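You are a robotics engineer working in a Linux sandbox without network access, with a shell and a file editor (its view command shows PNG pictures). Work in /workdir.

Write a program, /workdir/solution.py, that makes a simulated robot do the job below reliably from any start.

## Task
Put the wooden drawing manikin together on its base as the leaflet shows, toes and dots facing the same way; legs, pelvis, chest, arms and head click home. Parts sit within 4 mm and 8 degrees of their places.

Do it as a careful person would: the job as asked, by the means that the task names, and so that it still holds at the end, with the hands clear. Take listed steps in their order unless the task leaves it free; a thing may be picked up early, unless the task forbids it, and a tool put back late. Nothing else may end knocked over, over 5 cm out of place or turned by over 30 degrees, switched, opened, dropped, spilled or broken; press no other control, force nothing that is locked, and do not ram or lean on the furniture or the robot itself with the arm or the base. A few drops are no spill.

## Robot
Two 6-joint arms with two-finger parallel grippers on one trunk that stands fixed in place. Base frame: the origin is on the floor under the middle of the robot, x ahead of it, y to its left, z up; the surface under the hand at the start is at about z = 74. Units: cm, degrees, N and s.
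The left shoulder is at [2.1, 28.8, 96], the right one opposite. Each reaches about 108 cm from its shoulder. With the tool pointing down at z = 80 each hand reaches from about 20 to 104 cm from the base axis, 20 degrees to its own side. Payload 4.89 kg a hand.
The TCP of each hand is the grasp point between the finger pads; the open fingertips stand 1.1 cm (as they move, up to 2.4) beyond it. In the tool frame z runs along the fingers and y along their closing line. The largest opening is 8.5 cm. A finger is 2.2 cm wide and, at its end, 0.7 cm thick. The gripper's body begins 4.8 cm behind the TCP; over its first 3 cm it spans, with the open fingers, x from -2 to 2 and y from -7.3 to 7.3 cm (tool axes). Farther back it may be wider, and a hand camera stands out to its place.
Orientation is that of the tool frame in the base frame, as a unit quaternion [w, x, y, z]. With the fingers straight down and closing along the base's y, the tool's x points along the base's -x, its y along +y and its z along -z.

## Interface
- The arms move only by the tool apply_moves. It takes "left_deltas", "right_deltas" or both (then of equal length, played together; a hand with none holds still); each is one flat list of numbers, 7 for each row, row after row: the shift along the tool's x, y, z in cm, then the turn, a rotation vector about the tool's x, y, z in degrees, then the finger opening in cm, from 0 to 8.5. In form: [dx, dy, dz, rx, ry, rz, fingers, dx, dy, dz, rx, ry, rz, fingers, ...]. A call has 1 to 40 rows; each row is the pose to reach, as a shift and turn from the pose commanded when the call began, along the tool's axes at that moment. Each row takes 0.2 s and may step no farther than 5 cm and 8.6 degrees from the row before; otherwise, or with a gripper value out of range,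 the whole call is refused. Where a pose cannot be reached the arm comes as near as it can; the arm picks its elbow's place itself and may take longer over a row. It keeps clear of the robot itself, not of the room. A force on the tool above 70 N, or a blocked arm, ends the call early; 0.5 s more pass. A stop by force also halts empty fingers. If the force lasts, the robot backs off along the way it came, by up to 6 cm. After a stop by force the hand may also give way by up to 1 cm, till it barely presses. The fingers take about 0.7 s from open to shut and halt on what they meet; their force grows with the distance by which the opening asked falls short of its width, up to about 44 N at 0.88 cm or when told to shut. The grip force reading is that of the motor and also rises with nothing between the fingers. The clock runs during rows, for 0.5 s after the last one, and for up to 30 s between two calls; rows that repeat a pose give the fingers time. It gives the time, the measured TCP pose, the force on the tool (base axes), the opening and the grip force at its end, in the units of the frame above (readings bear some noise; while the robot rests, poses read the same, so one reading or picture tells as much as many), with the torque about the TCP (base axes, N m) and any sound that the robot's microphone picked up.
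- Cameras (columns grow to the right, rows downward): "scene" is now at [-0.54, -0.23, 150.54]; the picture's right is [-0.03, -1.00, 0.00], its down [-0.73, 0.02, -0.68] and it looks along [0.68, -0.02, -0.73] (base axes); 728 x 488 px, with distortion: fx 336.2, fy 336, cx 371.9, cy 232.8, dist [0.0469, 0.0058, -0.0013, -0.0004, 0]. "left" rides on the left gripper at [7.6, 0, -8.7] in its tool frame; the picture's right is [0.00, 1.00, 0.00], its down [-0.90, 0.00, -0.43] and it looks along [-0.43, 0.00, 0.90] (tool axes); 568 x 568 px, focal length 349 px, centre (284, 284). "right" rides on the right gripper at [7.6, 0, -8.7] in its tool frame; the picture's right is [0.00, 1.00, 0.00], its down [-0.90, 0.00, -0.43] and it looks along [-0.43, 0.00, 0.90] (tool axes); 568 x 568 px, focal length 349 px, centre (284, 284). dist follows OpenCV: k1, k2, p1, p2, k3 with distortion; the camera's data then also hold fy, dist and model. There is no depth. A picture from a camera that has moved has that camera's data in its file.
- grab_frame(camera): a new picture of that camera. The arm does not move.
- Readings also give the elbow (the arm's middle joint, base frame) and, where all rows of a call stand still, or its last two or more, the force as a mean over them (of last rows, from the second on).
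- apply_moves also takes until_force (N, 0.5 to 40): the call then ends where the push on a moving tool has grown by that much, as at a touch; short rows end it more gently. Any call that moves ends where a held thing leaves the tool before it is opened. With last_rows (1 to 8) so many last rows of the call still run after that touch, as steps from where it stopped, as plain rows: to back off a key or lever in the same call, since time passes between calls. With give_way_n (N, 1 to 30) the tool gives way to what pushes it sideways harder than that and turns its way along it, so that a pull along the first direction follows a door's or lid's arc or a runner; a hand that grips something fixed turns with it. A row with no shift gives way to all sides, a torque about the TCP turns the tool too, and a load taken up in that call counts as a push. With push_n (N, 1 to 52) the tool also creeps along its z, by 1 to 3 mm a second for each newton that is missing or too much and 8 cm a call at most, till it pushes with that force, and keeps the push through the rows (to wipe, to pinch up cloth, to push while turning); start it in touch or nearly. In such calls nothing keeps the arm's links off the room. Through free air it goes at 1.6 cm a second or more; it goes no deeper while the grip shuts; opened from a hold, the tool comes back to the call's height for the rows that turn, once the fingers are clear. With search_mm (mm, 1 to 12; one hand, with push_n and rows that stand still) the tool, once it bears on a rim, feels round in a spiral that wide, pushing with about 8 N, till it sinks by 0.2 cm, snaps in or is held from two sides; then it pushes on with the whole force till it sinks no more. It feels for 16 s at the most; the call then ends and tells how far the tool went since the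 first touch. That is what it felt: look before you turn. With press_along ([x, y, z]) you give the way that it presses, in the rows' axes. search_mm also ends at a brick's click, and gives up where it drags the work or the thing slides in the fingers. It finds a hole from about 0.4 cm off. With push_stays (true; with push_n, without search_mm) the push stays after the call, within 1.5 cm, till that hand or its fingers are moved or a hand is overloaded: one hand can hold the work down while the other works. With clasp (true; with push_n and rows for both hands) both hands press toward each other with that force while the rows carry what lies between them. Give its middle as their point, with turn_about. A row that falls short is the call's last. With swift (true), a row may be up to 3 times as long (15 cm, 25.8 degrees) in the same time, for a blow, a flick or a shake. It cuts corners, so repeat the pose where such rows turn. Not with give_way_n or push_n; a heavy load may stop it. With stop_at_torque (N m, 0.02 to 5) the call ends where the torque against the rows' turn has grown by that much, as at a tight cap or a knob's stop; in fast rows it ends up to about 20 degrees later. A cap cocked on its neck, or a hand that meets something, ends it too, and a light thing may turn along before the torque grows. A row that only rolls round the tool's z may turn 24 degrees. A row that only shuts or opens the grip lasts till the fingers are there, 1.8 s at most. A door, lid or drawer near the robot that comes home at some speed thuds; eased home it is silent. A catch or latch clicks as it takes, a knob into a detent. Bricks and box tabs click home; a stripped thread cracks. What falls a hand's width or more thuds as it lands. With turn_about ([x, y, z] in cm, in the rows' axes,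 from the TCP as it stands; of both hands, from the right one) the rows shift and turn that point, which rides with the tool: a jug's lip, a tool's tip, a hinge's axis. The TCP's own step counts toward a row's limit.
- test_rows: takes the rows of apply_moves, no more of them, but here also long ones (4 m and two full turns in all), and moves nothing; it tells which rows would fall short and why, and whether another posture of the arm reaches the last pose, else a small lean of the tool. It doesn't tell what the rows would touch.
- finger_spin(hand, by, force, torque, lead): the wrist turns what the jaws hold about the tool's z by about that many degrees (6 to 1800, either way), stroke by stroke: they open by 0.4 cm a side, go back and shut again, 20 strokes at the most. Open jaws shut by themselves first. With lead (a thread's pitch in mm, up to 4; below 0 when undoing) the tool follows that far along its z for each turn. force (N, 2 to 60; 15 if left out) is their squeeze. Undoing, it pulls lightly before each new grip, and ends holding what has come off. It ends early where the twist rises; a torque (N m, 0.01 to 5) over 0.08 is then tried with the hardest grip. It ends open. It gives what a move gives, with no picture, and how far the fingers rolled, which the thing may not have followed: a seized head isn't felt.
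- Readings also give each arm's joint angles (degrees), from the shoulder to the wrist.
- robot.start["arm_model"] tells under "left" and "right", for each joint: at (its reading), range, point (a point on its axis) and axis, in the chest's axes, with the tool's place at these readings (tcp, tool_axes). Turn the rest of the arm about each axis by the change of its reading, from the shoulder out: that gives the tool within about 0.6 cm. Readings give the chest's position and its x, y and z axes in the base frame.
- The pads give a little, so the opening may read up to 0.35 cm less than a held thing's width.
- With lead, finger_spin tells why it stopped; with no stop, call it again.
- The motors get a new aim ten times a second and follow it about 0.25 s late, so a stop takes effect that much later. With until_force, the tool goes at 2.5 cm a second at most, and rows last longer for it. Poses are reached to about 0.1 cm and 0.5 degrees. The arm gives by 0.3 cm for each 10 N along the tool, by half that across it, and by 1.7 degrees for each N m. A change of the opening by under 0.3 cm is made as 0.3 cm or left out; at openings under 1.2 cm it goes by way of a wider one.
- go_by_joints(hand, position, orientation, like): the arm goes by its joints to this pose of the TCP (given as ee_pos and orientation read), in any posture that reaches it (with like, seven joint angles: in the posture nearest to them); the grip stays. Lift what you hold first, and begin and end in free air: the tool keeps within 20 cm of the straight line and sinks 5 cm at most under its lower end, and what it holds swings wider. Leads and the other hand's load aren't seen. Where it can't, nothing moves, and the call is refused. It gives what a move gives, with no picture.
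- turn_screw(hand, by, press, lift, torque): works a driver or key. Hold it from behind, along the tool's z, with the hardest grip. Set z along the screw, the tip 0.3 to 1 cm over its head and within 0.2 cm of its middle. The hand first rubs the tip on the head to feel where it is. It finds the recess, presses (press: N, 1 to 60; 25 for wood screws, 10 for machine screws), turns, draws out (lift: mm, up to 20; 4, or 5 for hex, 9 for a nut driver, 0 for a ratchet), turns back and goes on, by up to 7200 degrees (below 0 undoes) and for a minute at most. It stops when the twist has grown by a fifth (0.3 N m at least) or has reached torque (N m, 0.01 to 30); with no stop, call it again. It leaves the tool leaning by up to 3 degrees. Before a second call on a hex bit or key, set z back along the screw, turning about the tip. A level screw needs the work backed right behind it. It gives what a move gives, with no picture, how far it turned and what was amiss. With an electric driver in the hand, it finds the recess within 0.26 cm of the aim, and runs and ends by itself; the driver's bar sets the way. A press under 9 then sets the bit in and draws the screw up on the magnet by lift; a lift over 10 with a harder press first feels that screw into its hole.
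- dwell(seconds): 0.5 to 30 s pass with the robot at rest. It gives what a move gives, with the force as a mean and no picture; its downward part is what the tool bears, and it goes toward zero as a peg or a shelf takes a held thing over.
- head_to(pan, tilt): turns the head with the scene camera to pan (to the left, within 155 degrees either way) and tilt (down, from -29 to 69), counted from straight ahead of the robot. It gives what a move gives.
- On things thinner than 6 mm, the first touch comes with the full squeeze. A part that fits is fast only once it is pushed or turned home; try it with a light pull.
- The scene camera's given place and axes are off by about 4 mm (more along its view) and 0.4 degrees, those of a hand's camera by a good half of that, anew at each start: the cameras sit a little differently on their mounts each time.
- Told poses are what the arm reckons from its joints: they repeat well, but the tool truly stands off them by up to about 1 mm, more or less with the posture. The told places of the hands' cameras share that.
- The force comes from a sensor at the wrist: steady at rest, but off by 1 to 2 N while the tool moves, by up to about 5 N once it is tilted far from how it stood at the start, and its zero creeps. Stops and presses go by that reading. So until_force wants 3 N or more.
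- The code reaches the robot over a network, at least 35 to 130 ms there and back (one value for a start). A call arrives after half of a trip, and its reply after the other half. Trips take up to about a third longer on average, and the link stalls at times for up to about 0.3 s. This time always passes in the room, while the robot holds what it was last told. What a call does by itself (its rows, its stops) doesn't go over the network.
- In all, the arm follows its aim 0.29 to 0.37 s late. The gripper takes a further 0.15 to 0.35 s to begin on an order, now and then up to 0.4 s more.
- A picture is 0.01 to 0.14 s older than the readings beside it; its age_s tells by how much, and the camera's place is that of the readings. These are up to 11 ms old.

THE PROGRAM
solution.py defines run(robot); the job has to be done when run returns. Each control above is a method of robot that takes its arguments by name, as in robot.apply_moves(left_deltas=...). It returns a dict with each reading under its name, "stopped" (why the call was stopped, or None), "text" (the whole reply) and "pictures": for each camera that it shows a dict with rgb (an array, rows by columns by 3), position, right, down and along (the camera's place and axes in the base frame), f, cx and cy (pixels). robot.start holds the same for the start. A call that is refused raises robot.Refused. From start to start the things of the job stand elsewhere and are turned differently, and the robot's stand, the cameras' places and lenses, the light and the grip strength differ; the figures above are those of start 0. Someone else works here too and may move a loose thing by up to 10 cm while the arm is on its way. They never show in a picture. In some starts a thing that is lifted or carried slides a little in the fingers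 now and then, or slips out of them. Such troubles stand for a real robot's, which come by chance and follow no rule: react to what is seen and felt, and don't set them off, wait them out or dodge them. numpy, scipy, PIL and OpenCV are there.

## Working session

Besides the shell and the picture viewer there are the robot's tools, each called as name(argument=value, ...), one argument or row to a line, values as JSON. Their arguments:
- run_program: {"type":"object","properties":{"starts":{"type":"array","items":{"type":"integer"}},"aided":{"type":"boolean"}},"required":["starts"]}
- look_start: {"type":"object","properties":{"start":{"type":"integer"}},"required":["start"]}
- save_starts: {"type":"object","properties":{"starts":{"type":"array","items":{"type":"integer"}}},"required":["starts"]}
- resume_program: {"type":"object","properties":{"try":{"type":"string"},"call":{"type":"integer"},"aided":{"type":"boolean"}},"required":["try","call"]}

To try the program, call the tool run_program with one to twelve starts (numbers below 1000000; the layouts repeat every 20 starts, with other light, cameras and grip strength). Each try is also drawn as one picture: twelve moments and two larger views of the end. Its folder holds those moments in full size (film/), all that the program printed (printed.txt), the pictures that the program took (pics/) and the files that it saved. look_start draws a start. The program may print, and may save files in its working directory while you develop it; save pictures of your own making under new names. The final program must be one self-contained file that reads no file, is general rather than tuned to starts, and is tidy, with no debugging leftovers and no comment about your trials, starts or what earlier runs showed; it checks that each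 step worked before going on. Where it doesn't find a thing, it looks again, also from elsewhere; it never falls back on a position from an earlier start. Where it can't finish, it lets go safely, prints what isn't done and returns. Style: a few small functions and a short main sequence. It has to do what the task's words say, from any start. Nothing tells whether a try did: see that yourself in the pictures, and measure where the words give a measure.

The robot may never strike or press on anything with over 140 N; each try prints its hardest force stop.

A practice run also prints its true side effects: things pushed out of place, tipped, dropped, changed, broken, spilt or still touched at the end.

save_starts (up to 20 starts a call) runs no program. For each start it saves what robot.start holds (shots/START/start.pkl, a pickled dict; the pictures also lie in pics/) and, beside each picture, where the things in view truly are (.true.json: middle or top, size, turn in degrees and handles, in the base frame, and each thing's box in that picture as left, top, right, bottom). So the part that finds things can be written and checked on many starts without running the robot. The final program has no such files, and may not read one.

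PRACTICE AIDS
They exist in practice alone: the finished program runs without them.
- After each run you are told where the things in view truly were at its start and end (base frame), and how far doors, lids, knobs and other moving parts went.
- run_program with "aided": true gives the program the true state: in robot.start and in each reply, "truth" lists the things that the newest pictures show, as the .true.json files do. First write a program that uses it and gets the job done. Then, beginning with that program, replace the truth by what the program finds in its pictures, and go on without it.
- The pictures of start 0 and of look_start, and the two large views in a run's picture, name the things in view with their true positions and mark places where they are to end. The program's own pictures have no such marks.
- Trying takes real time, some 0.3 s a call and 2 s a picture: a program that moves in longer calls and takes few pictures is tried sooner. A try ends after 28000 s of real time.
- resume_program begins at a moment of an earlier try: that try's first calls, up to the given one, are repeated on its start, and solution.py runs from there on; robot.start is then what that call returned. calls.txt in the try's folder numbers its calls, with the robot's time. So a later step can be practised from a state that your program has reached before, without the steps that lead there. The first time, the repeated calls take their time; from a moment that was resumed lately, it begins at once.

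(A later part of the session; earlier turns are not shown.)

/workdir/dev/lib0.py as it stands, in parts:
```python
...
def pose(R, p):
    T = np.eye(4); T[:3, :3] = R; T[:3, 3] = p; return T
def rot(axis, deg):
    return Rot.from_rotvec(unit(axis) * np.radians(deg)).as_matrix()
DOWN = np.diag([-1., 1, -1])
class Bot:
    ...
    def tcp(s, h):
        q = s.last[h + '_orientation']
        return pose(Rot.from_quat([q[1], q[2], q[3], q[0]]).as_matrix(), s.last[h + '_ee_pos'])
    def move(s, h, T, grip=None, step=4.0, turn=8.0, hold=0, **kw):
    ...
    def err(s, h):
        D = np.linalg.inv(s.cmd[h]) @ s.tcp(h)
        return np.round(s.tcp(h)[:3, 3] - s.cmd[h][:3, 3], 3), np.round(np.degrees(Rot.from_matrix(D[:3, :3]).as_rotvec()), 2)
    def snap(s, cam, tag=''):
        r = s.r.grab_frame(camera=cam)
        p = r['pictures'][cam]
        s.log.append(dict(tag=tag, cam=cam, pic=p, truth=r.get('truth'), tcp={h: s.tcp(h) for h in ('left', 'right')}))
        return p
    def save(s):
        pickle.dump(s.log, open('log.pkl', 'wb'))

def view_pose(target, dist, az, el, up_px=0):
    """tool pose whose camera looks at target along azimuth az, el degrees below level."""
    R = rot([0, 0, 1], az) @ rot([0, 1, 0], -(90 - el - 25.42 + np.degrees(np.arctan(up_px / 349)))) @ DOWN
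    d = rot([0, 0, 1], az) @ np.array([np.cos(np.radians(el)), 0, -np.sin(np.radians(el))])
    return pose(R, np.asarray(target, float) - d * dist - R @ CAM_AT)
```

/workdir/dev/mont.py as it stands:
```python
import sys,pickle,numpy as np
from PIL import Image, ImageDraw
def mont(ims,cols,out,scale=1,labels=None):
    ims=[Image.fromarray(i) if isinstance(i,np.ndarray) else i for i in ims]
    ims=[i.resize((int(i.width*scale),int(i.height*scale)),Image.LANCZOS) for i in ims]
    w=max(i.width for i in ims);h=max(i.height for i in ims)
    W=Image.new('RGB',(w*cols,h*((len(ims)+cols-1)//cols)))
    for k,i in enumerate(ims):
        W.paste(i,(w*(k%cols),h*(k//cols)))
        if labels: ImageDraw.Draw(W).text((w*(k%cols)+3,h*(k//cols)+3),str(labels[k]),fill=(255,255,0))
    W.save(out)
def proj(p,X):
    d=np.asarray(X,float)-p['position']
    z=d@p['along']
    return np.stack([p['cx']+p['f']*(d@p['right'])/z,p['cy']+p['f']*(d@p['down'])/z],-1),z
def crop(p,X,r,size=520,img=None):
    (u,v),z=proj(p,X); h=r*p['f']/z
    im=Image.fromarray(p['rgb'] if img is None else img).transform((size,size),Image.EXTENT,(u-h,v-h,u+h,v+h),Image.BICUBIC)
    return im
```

View /workdir/pics/c_pelvis_block.png

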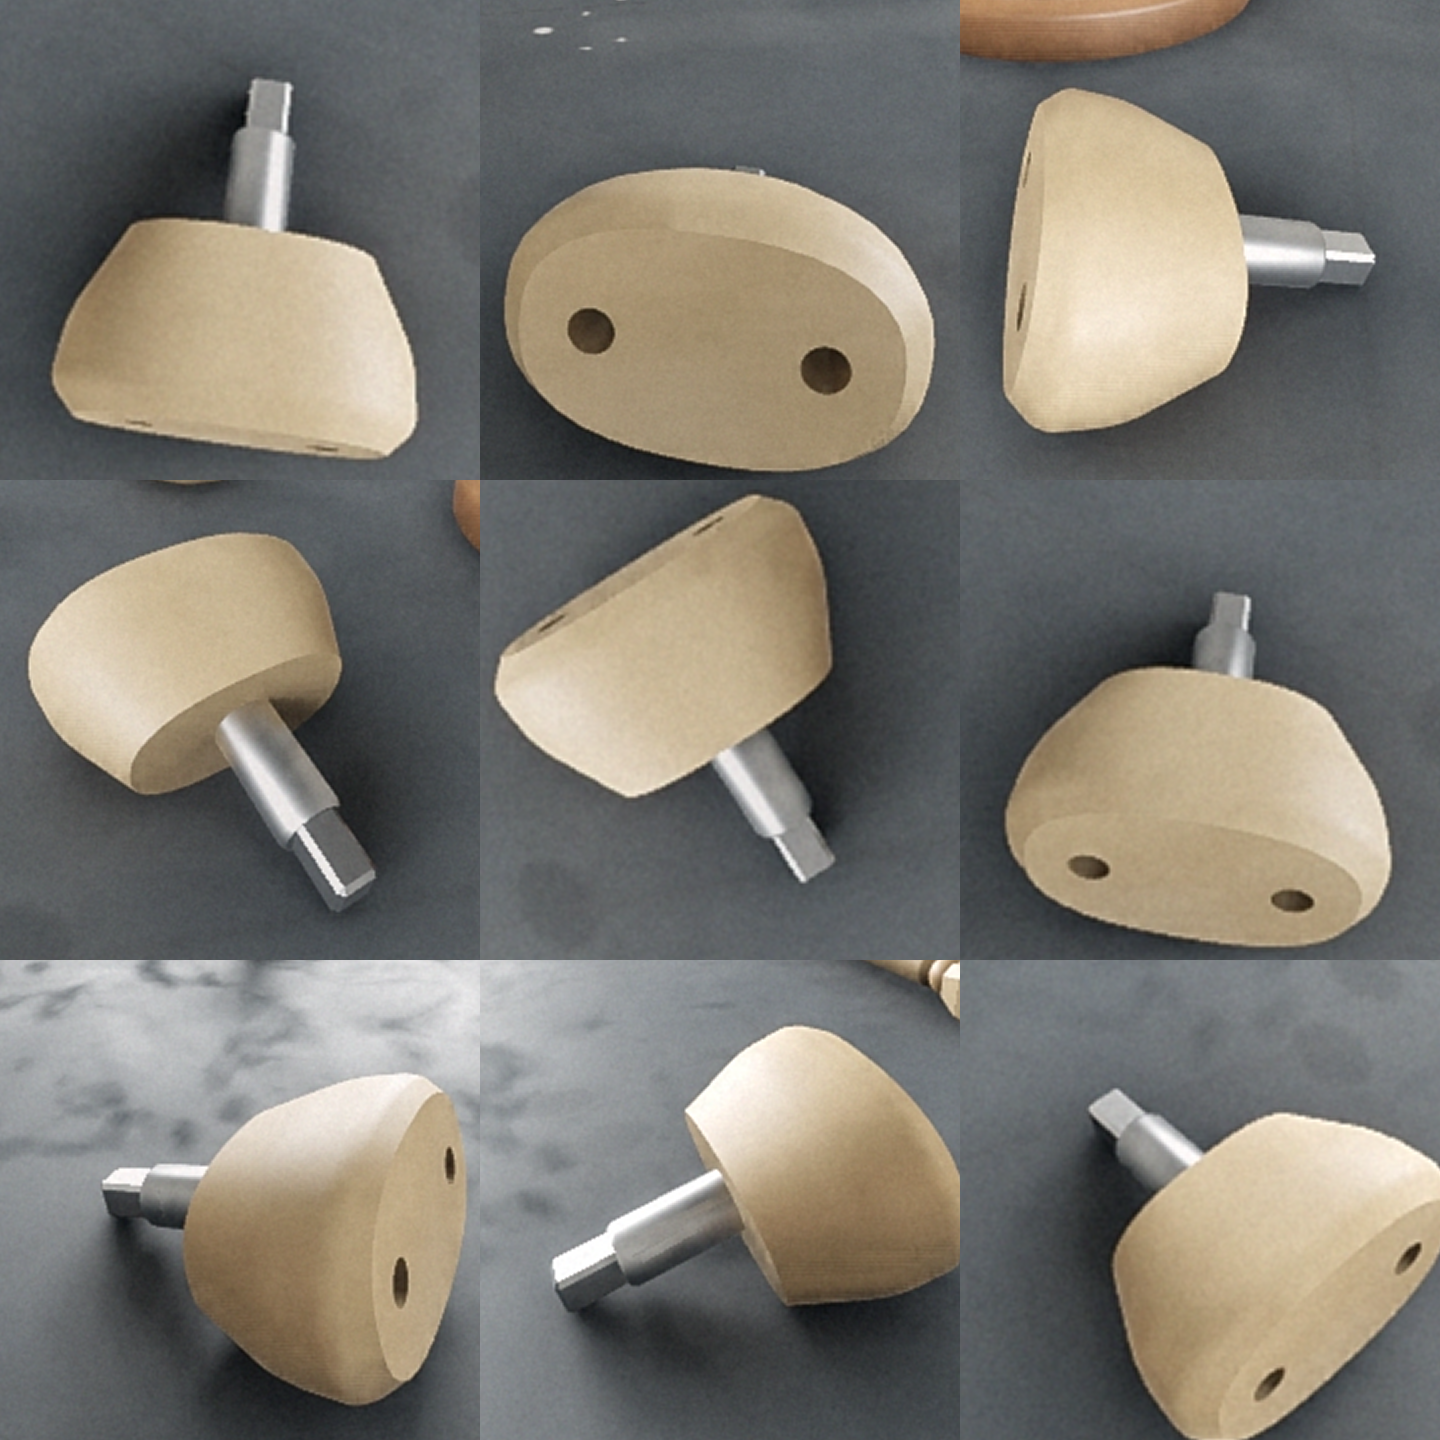

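View /workdir/pics/c_chest_block.png

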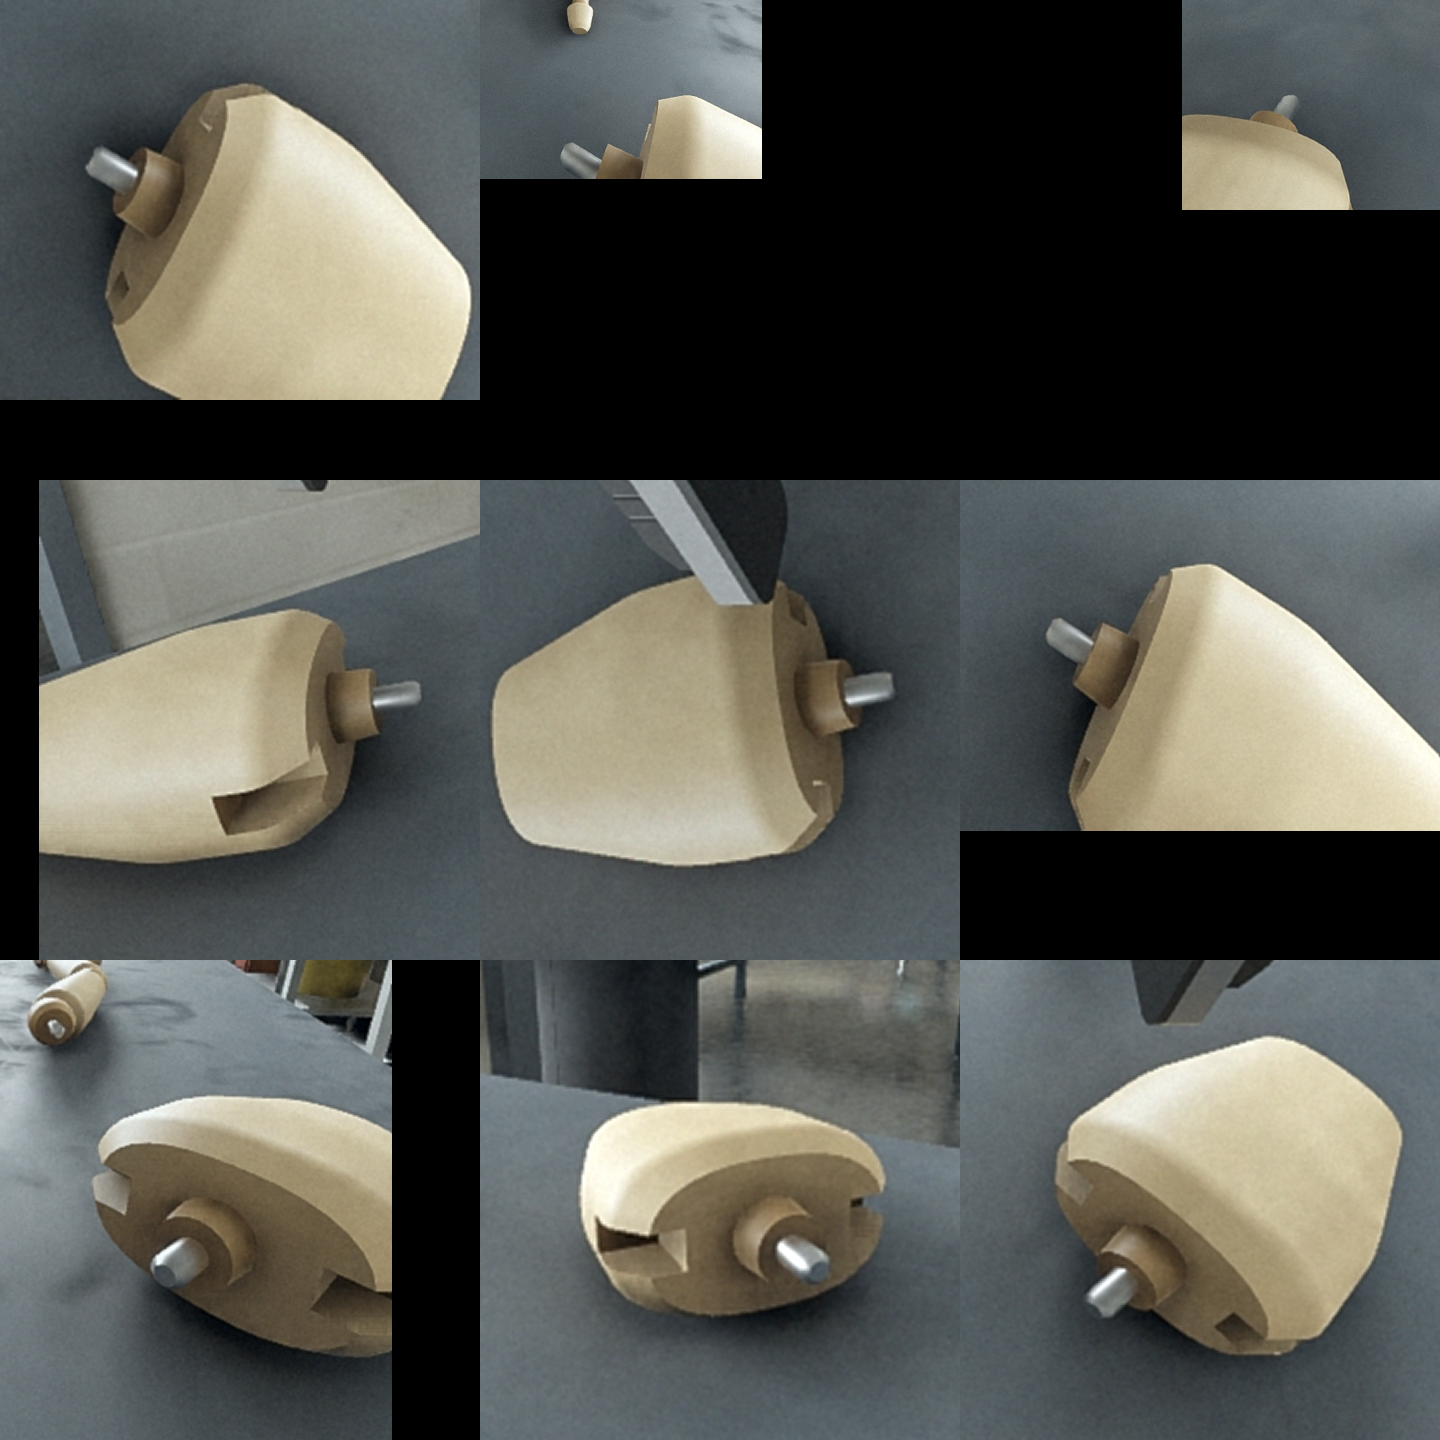

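View /workdir/pics/c_bent_leg.png

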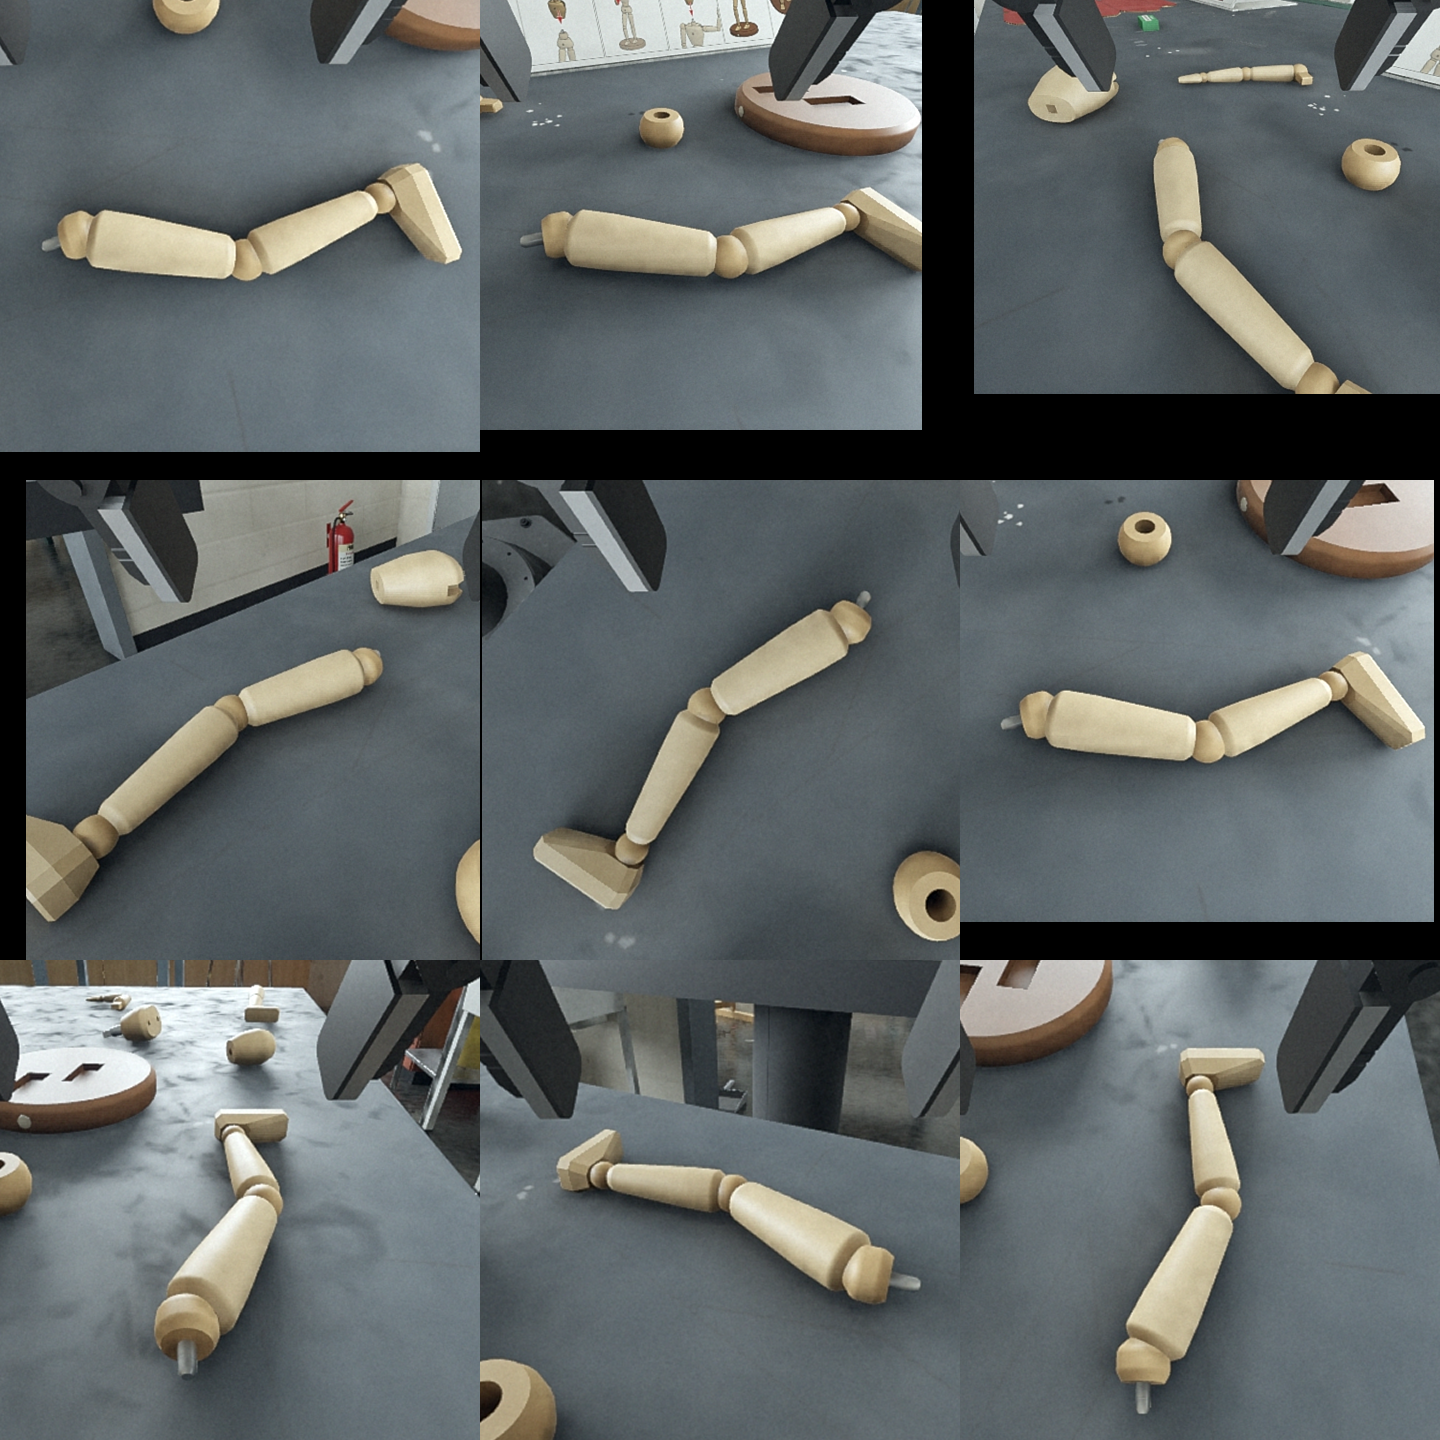

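View /workdir/pics/c_straight_arm.png

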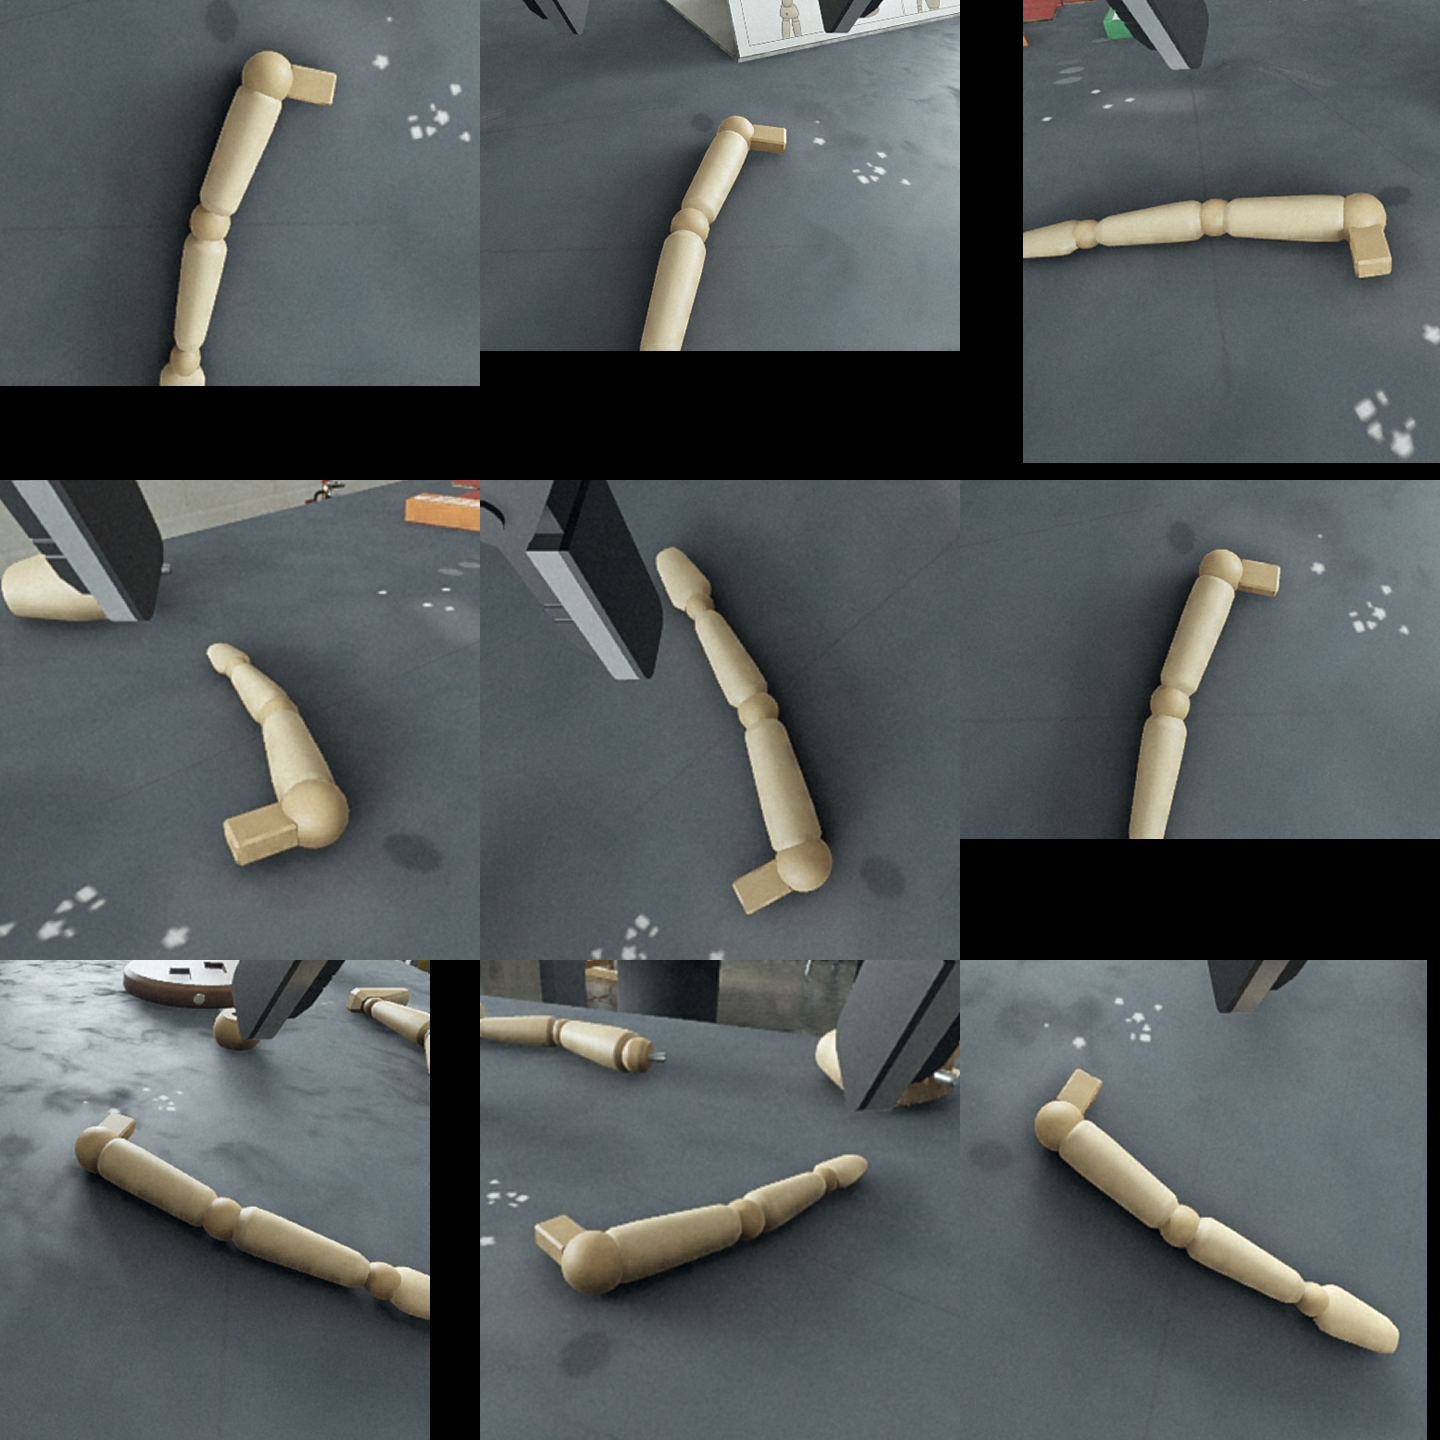

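```bash
cd /workdir/dev; python3 -c "
from mont import *
L=pickle.load(open('../runs/004_start6/log.pkl','rb'))
def c(i,X,r): return crop(L[i]['pic'],X,r,400).rotate(180)
ims=[c(59,[64.3,-18.3,75.1],9),c(59,[64.3,-11.3,75.1],3),c(56,[64.3,-11.3,75.1],3),c(57,[64.3,-11.3,75.1],3),
c(59,[65,-25,75.1],2),c(72,[83.7,-23.6,74.6],6),c(76,[83.7,-23.6,74.6],6),c(77,[82,-20.5,74.6],2.5),
c(45,[64,.6,75.4],2.6),c(48,[64,.6,75.4],2.6),c(49,[64,.6,75.4],2.6),c(47,[64,.6,75.4],2.6),
c(9,[75.6,22.3,74.9],2.2),c(10,[75.6,22.3,74.9],2.2),c(20,[63.6,41.2,75.7],4),c(3,[63.8,15,75],3)]
mont(ims,4,'../pics/m.png')
"
```

```text
(no output)
```

View /workdir/pics/m.png

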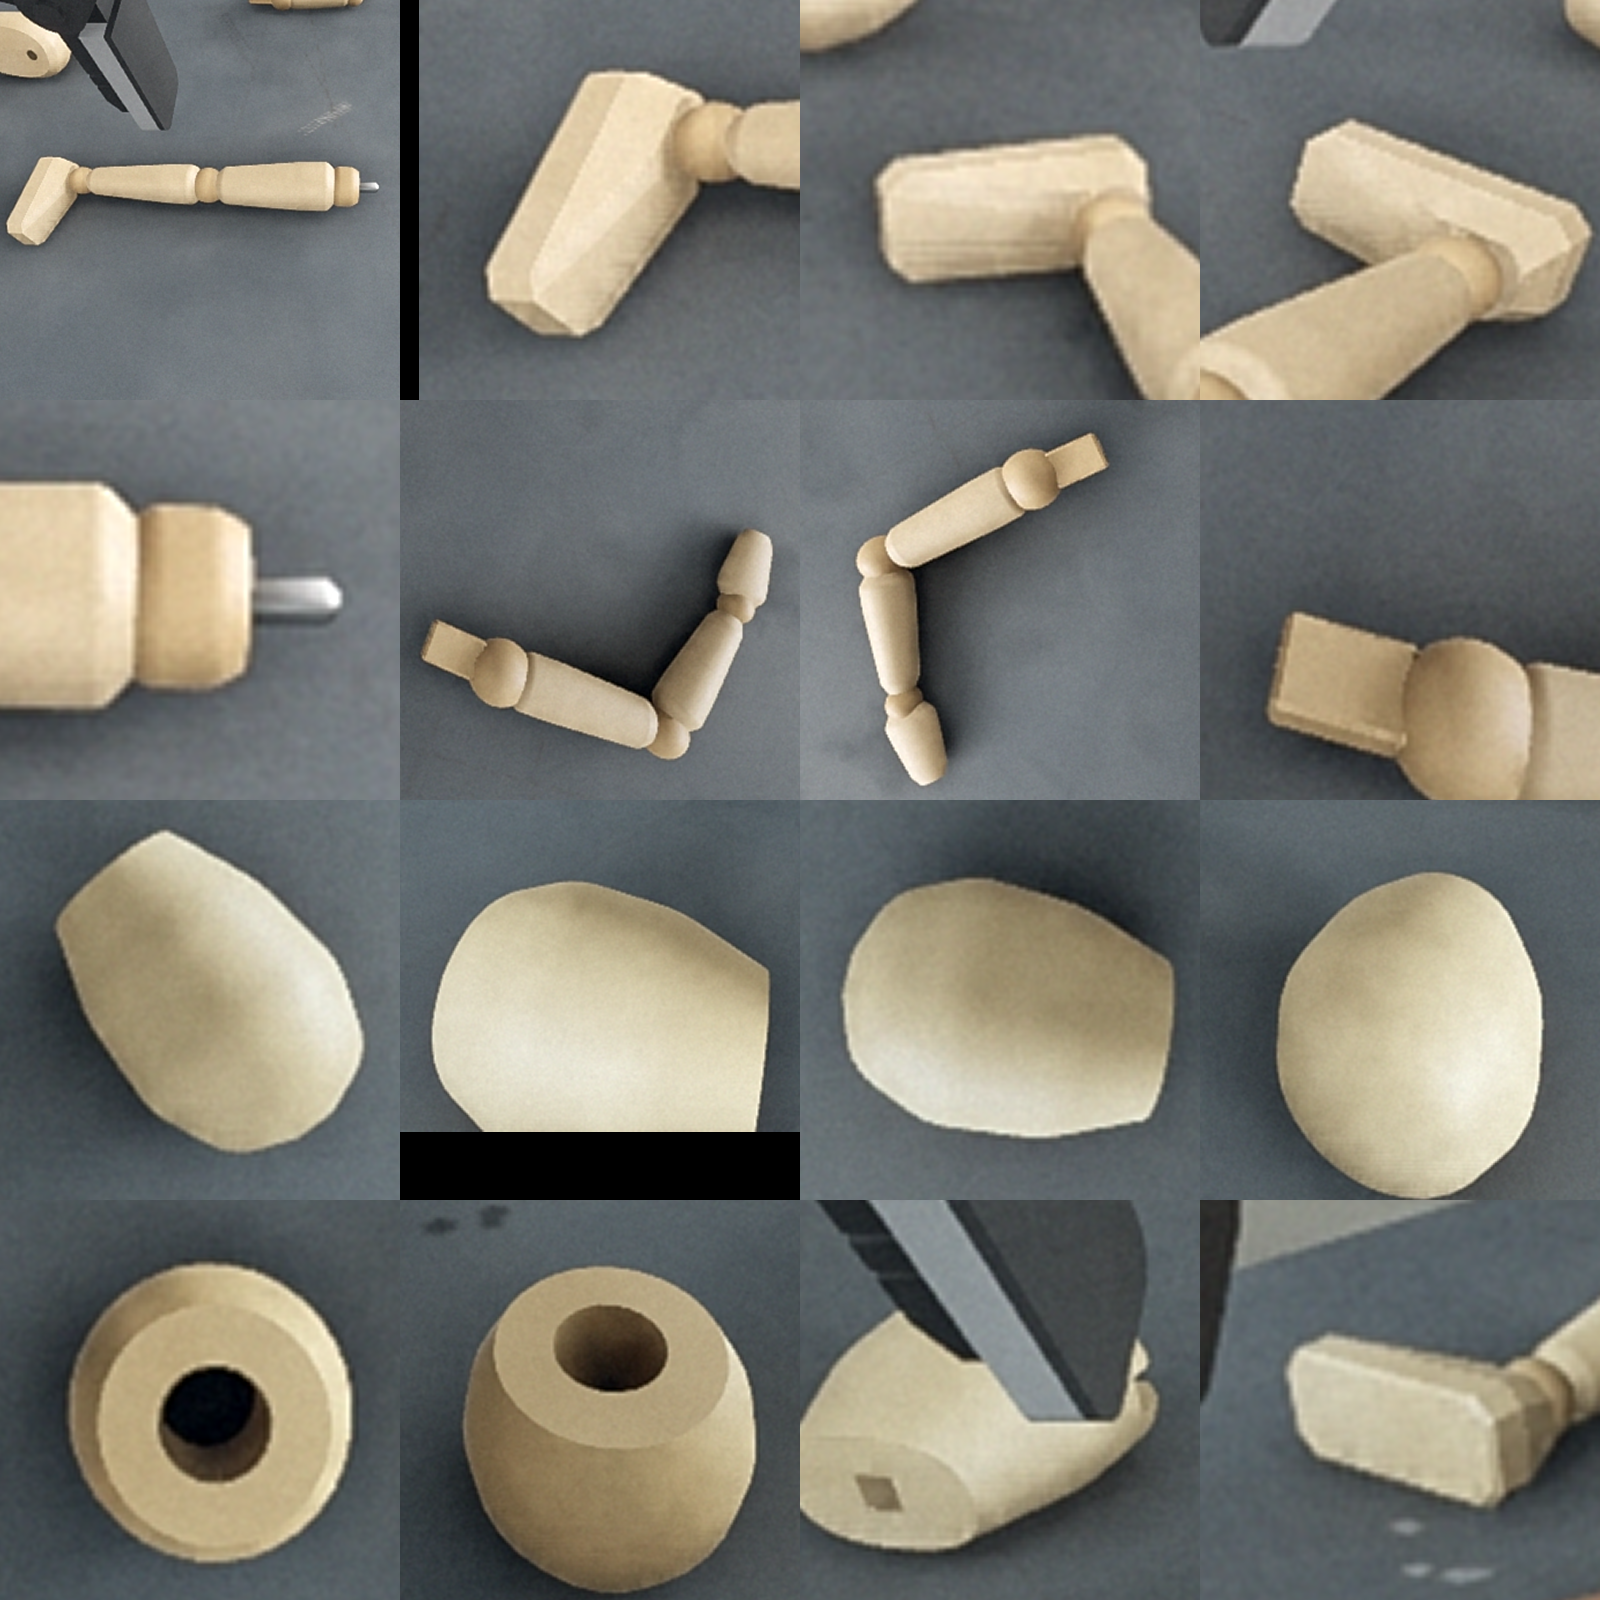

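```bash
cd /workdir
cat > dev/kin.py <<'EOF'
SIDE = {'left': 1, 'right': -1}
JOINT_RANGE = np.array([[-165, 165], [-90, 107], [10, 158], [-60, 267], [12, 165], [-171, 171]])

def chain(hand, q):
    """Points along the arm from the shoulder to the wrist, and the tool's pose."""
    s = SIDE[hand]
    q = np.radians(q)
    out = np.array([np.cos(q[0]), -s * np.sin(q[0]), 0])
    inward = s * np.cross(out, UP)
    def link(a): return np.sin(a) * out + np.cos(a) * UP
    a = q[1] + q[2] - q[3]
    root = np.array([6, 42 * s, 96.])
    elbow = root + 42.5 * link(q[1])
    wrist = elbow + 39.2 * link(q[1] + q[2])
    n = link(a + np.pi / 2)
    z = np.cos(q[4]) * inward - np.sin(q[4]) * link(a)
    x = -np.cos(q[5]) * n + s * np.sin(q[5]) * np.cross(z, n)
    hub = wrist + 13.4 * inward + 10 * n
    points = [root + 13.8 * inward, elbow + 13.8 * inward, elbow, wrist, wrist + 13.4 * inward, hub]
    return np.array(points), pose(np.c_[x, np.cross(z, x), z], hub + 24.2 * z)

def joints_for(hand, T):
    """The six joint angles that reach a tool pose, or None."""
    s = SIDE[hand]
    x, z = T[:3, 0], T[:3, 2]
    hub = T[:3, 3] - 24.2 * z - [6, 42 * s, 96]
    r = np.hypot(hub[0], hub[1])
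    if r < 20:
        return None
    heading = np.arctan2(hub[1], hub[0]) + s * np.arcsin(13.4 / r)
    out = np.array([np.cos(heading), np.sin(heading), 0])
    a = np.arctan2(-z @ out, -z[2])
    n = np.cos(a) * out - np.sin(a) * UP
    u, v = (hub - 10 * n) @ out, (hub - 10 * n)[2]
    c = (u * u + v * v - 42.5 ** 2 - 39.2 ** 2) / (2 * 42.5 * 39.2)
    if abs(c) > 1:
        return None
    elbow = np.arccos(c)
    shoulder = np.arctan2(u, v) - np.arctan2(39.2 * np.sin(elbow), 42.5 + 39.2 * c)
    q = np.degrees([-s * heading, shoulder, elbow, shoulder + elbow - a,
                    np.arccos(np.clip(s * z @ np.cross(out, UP), -1, 1)), np.arctan2(s * x @ np.cross(z, n), -x @ n)])
    return q if np.all((q > JOINT_RANGE[:, 0]) & (q < JOINT_RANGE[:, 1])) else None
EOF
cat > dev/lib1.py <<'EOF'
UP = np.array([0, 0, 1.])
class Bot2(Bot):
    def play(s, h, poses, hold=0, **kw):
        poses = list(poses)
        while poses:
            inv = np.linalg.inv(s.cmd[h]); rows = []
            while poses and len(rows) < 40 - hold:
                D = inv @ poses[0]; rv = np.degrees(Rot.from_matrix(D[:3, :3]).as_rotvec())
                if np.linalg.norm(rv) > 170: break
                rows.append([*D[:3, 3], *rv, s.grip[h]]); last = poses.pop(0)
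            if not poses: rows += [rows[-1]] * hold
            s.last = s.r.apply_moves(**{h + '_deltas': [float(x) for r in rows for x in r]}, **kw)
            s.cmd[h] = last
            if s.last['stopped']:
                print('STOP', s.last['stopped']); s.cmd[h] = s.tcp(h); break
        return s.last
    def travel(s, h, T, hold=0):
        q0, q1 = joints_for(h, s.cmd[h]), joints_for(h, T)
        if q1 is None: return None
        P = []
        for t in np.linspace(0, 1, 400)[1:]:
            A = chain(h, q0 + (q1 - q0) * t)[1]
            A[2, 3] = max(A[2, 3], (1 - t) * s.cmd[h][2, 3] + t * T[2, 3] + 3 * np.sin(np.pi * t))
            P.append(A)
        keep, prev = [], s.cmd[h]
        for A in P:
            D = np.linalg.inv(prev) @ A
            if np.linalg.norm(D[:3, 3]) > 4 or np.degrees(Rot.from_matrix(D[:3, :3]).magnitude()) > 7.2:
                keep.append(A); prev = A
        return s.play(h, keep + [T], hold)
EOF
cat > dev/e3.py <<'EOF'
def run(robot):
    b = Bot2(robot)
    for h in SIDE:
        q = np.delete(b.last[h + '_joint angles'], 2)
        print(q, joints_for(h, b.tcp(h)).round(1), chain(h, q)[1].round(2))
    T = {t['name']: t for t in robot.start['truth']}
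    home = {'left': pose(DOWN, [50, 45, 105]), 'right': pose(DOWN, [50, -45, 105])}
    b.move('left', home['left']); b.move('right', home['right'])
    for h in ('left', 'right'):
        for n in list(T):
            t = T[n]
            if n == 'leaflet' or ((t['centre'][1] > -4) != (h == 'left') and n != 'manikin base'): continue
            big = max(t['size']) > 9
            for az, el in ((0, 85), (0, 30), (55, 32), (110, 32), (150, 45), (130, 90), (70, 65), (-55, 32), (-110, 32), (-150, 45), (-70, 70)):
                c = np.array(T[n]['centre'])
                d = (17 if big else 15) if el > 60 else (16 if big else 12)
                P = view_pose(c, d, az, el, 50 if big or el > 60 else 110)
                try:
                    if b.travel(h, P, hold=2) is None: print(n, az, el, 'unreachable'); continue
                except robot.Refused as e:
                    print('refused', e); continue
                print(n, az, el, b.err(h), b.last[h + '_joint angles'], np.round(P[2, 3], 1))
                b.snap(h, n)
                T.update({t['name']: t for t in b.log[-1]['truth'] if t['name'] == n})
            b.travel(h, pose(DOWN, [c[0] - 5, c[1], 90]))
        b.travel(h, home[h])
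    for w in (6, 4, 2, 0):
        b.move('left', home['left'], grip=w, hold=3); print(b.last['left_gripper_width'], b.last['left_grasp_force']); b.snap('left', 'grip')
    b.save()
EOF
cat dev/lib0.py dev/lib1.py dev/kin.py dev/e3.py > solution.py
```

```text
(no output)
```

run_program(
  starts=[6],
  aided=true,
)

```text
start 6: the program ran to its end; ended at 362 s after 224 calls; force stops 0; side effects: none; picture: runs/005_start6/film.png
truly, at the start (base frame, cm): manikin base middle [77.1, 9.3, 74.9], turned 178.0 degrees; waist ball middle [75.6, 22.3, 74.9], turned -8.0 degrees; straight leg middle [61.9, -23.4, 75.1], turned -94.0 degrees; bent leg middle [64.8, 22.3, 75.1], turned -84.0 degrees; pelvis block middle [76.3, -6.6, 75.1], turned 82.0 degrees; chest block middle [63.6, 41.2, 75.7], turned 138.0 degrees; straight arm middle [77.8, 37.9, 74.7], turned -114.0 degrees; bent arm middle [83.7, -23.6, 74.6], turned -91.0 degrees; manikin head middle [64.0, 0.6, 75.4], turned -50.0 degrees
truly, at the end (base frame, cm): manikin base middle [77.1, 9.3, 74.9], turned 178.0 degrees; waist ball middle [74.0, 29.1, 74.9], turned -10.0 degrees; straight leg middle [61.9, -23.4, 75.1], turned -94.0 degrees; bent leg middle [64.8, 22.3, 75.1], turned -84.0 degrees; pelvis block middle [76.3, -6.6, 75.1], turned 82.0 degrees; chest block middle [63.6, 41.2, 75.7], turned 138.0 degrees; straight arm middle [77.8, 37.9, 74.7], turned -114.0 degrees; bent arm middle [83.7, -23.6, 74.6], turned -91.0 degrees; manikin head middle [64.0, 0.6, 75.4], turned -50.0 degrees; crayon box middle [68.0, 68.5, 74.8], turned 7.0 degrees
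truly, parts that move: red mailer right inner wall turns from 90 (shut) to 0 (open) degrees: 0 at the start, 0 to 0 on the way, 0 at the end; red mailer right wall top turns from 90 (shut) to 0 (open) degrees: -0 at the start, -0 to -0 on the way, -0 at the end; red mailer right outer wall turns from 90 (shut) to 0 (open) degrees: -0 at the start, -0 to -0 on the way, -0 at the end; red mailer right front ear turns from 90 (shut) to 0 (open) degrees: -0 at the start, -0 to -0 on the way, -0 at the end; red mailer right back ear turns from 90 (shut) to 0 (open) degrees: 0 at the start, 0 to 0 on the way, 0 at the end
array([0.1 , 0.02, 0.13])) [15.2, 64.2, 0.0, 38.9, 91.2, 86.9, 14.9] 79.9
pelvis block 0 30 (array([ 0.008,  0.09 , -0.008]), array([-0.1 , -0.13, -0.21])) [21.9, 52.8, 0.0, 93.9, 196.8, 107.2, 13.7] 81.7
pelvis block 55 32 (array([0.013, 0.055, 0.026]), array([-0.02, -0.35,  0.01])) [7.4, 50.3, 0.0, 95.3, 184.7, 55.3, -35.0] 81.7
pelvis block 110 32 (array([0.05 , 0.03 , 0.066]), array([ 0.07, -0.13, -0.09])) [4.3, 54.3, 0.0, 67.3, 103.7, 42.2, -113.7] 81.7
pelvis block 150 45 (array([0.035, 0.018, 0.004]), array([ 0.03, -0.02, -0.18])) [11.1, 63.4, 0.0, 40.6, 74.4, 66.6, -145.3] 81.2
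pelvis block 130 90 (array([ 0.045, -0.011,  0.044]), array([ 0.01, -0.14, -0.13])) [25.2, 50.4, 0.0, 72.3, 127.2, 106.5, -105.5] 79.5
pelvis block 70 65 (array([-0.018,  0.05 ,  0.014]), array([ 0.09, -0.19,  0.  ])) [16.4, 50.1, 0.0, 68.9, 123.8, 83.7, -53.3] 81.1
pelvis block -55 32 (array([0.023, 0.055, 0.006]), array([-0.02,  0.2 , -0.11])) [29.4, 56.6, 0.0, 69.8, 133.1, 139.6, 81.2] 81.7
pelvis block -110 32 unreachable
pelvis block -150 45 unreachable
pelvis block -70 70 (array([ 0.046,  0.012, -0.038]), array([ 0.06,  0.03, -0.05])) [15.6, 50.3, 0.0, 67.3, 117.8, 92.7, 85.5] 80.9
bent arm 0 85 (array([0.014, 0.04 , 0.001]), array([-0.09, -0.21, -0.24])) [3.3, 67.3, 0.0, 30.4, 85.6, 89.3, 3.0] 81.4
bent arm 0 30 (array([0.06 , 0.05 , 0.013]), array([-0.26,  0.02, -0.02])) [4.8, 47.0, 0.0, 99.1, 188.7, 93.0, 3.5] 81.4
bent arm 55 32 (array([0.063, 0.077, 0.015]), array([ 0.21, -0.17, -0.29])) [-8.2, 46.3, 0.0, 91.9, 159.7, 54.4, -56.5] 81.4
bent arm 110 32 (array([0.011, 0.094, 0.035]), array([ 0.19, -0.15, -0.15])) [-8.1, 59.9, 0.0, 50.8, 88.6, 54.6, -125.3] 81.4
bent arm 150 45 (array([0.084, 0.039, 0.01 ]), array([ 0.08,  0.02, -0.17])) [-0.6, 69.2, 0.0, 26.2, 70.9, 76.7, -153.6] 81.7
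bent arm 130 90 (array([0.035, 0.029, 0.074]), array([ 0.09, -0.02, -0.33])) [11.2, 48.0, 0.0, 75.7, 132.4, 105.1, -120.3] 81.0
bent arm 70 65 (array([ 0.091,  0.044, -0.029]), array([-0.13,  0.09, -0.24])) [2.5, 50.4, 0.0, 65.8, 119.0, 82.8, -67.7] 82.4
bent arm -55 32 (array([0.023, 0.063, 0.005]), array([-0.18,  0.07,  0.05])) [15.9, 52.7, 0.0, 76.4, 145.1, 128.0, 65.3] 81.4
bent arm -110 32 (array([0.051, 0.036, 0.015]), array([-0.1 , -0.09,  0.11])) [14.4, 79.5, 0.0, 10.0, 63.6, 122.7, 132.1] 81.4
bent arm -150 45 unreachable
bent arm -70 70 (array([0.08 , 0.07 , 0.023]), array([0.13, 0.12, 0.05])) [3.0, 51.5, 0.0, 62.8, 115.0, 92.6, 73.0] 82.2
6.05 0.0
4.03 0.0
2.03 0.1
0.0 26.3
```

```bash
cd /workdir; head -9 runs/005_start6/printed.txt; grep -c unreach runs/005_start6/printed.txt; grep refused runs/005_start6/printed.txt | head -3
```

```text
[  1.4   7.4  95.4 102.7  90.    1.4] [  1.4   7.4  95.4 102.7  90.    1.4] [[ -1.     0.    -0.    59.31]
 [ -0.     1.     0.    27.29]
 [  0.     0.    -1.   105.24]
 [  0.     0.     0.     1.  ]]
[ 9.2 -0.1 98.5 98.5 90.   9.2] [ 9.2 -0.  98.5 98.4 90.   9.3] [[ -1.    -0.     0.    51.98]
 [  0.     1.     0.   -20.98]
 [ -0.     0.    -1.   108.59]
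 [  0.     0.     0.     1.  ]]
manikin base 0 85 (array([ 0.064, -0.01 ,  0.041]), array([ 0.02, -0.09, -0.23])) [13.3, 62.3, 0.0, 39.9, 90.2, 87.2, 13.1] 81.7
9
```

```bash
cd /workdir/dev && python3 -c "
exec(open('lib0.py').read())
from mont import *
L=pickle.load(open('../runs/005_start6/log.pkl','rb'))
# orthographic rectification in the part's own frame with a cm grid
def ortho(l,n,yawoff,W,H,z,s):
    t=[t for t in l['truth'] if t['name']==n][0]; c=np.array(t['centre']); c[2]=z
    R=rot([0,0,1],t['yaw']+yawoff)
    u,v=np.meshgrid(np.arange(-W,W,1/s),np.arange(H,-H,-1/s))
    X=c+u[...,None]*R[:,0]+v[...,None]*R[:,1]
    uv,_=proj(l['pic'],X); im=cv2.remap(l['pic']['rgb'],(uv[...,0]-.5).astype('f'),(uv[...,1]-.5).astype('f'),cv2.INTER_CUBIC)
    im[::s,::3]=(0,255,0); im[::3,::s]=(0,255,0); im[H*s,:]=(255,0,0); im[:,W*s]=(255,0,0)
    return im
F={}
for l in L: F.setdefault(l['tag'],[]).append(l)
a=np.hstack([ortho(F['straight leg'][0],'straight leg',90*-1,3,9,75.0,50),ortho(F['bent leg'][0],'bent leg',90,4,9,75.0,50),ortho(F['straight arm'][0],'straight arm',0,3,9,74.7,50),ortho(F['bent arm'][0],'bent arm',0,5,9,74.7,50)])
b=np.hstack([ortho(F['pelvis block'][0],'pelvis block',180,3,4,75.3,80),ortho(F['chest block'][0],'chest block',180,4,4,75.7,80),ortho(F['manikin head'][0],'manikin head',180,2,4,75.4,80)])[:,:1500]
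W=np.zeros((1540,1500,3),np.uint8); W[:900]=a; W[900:,:b.shape[1]]=b
Image.fromarray(W).save('../pics/m.png')
mont([l['pic']['rgb'] for l in F['grip']],4,'../pics/m2.png',.6)
"
```

```text
(no output)
```

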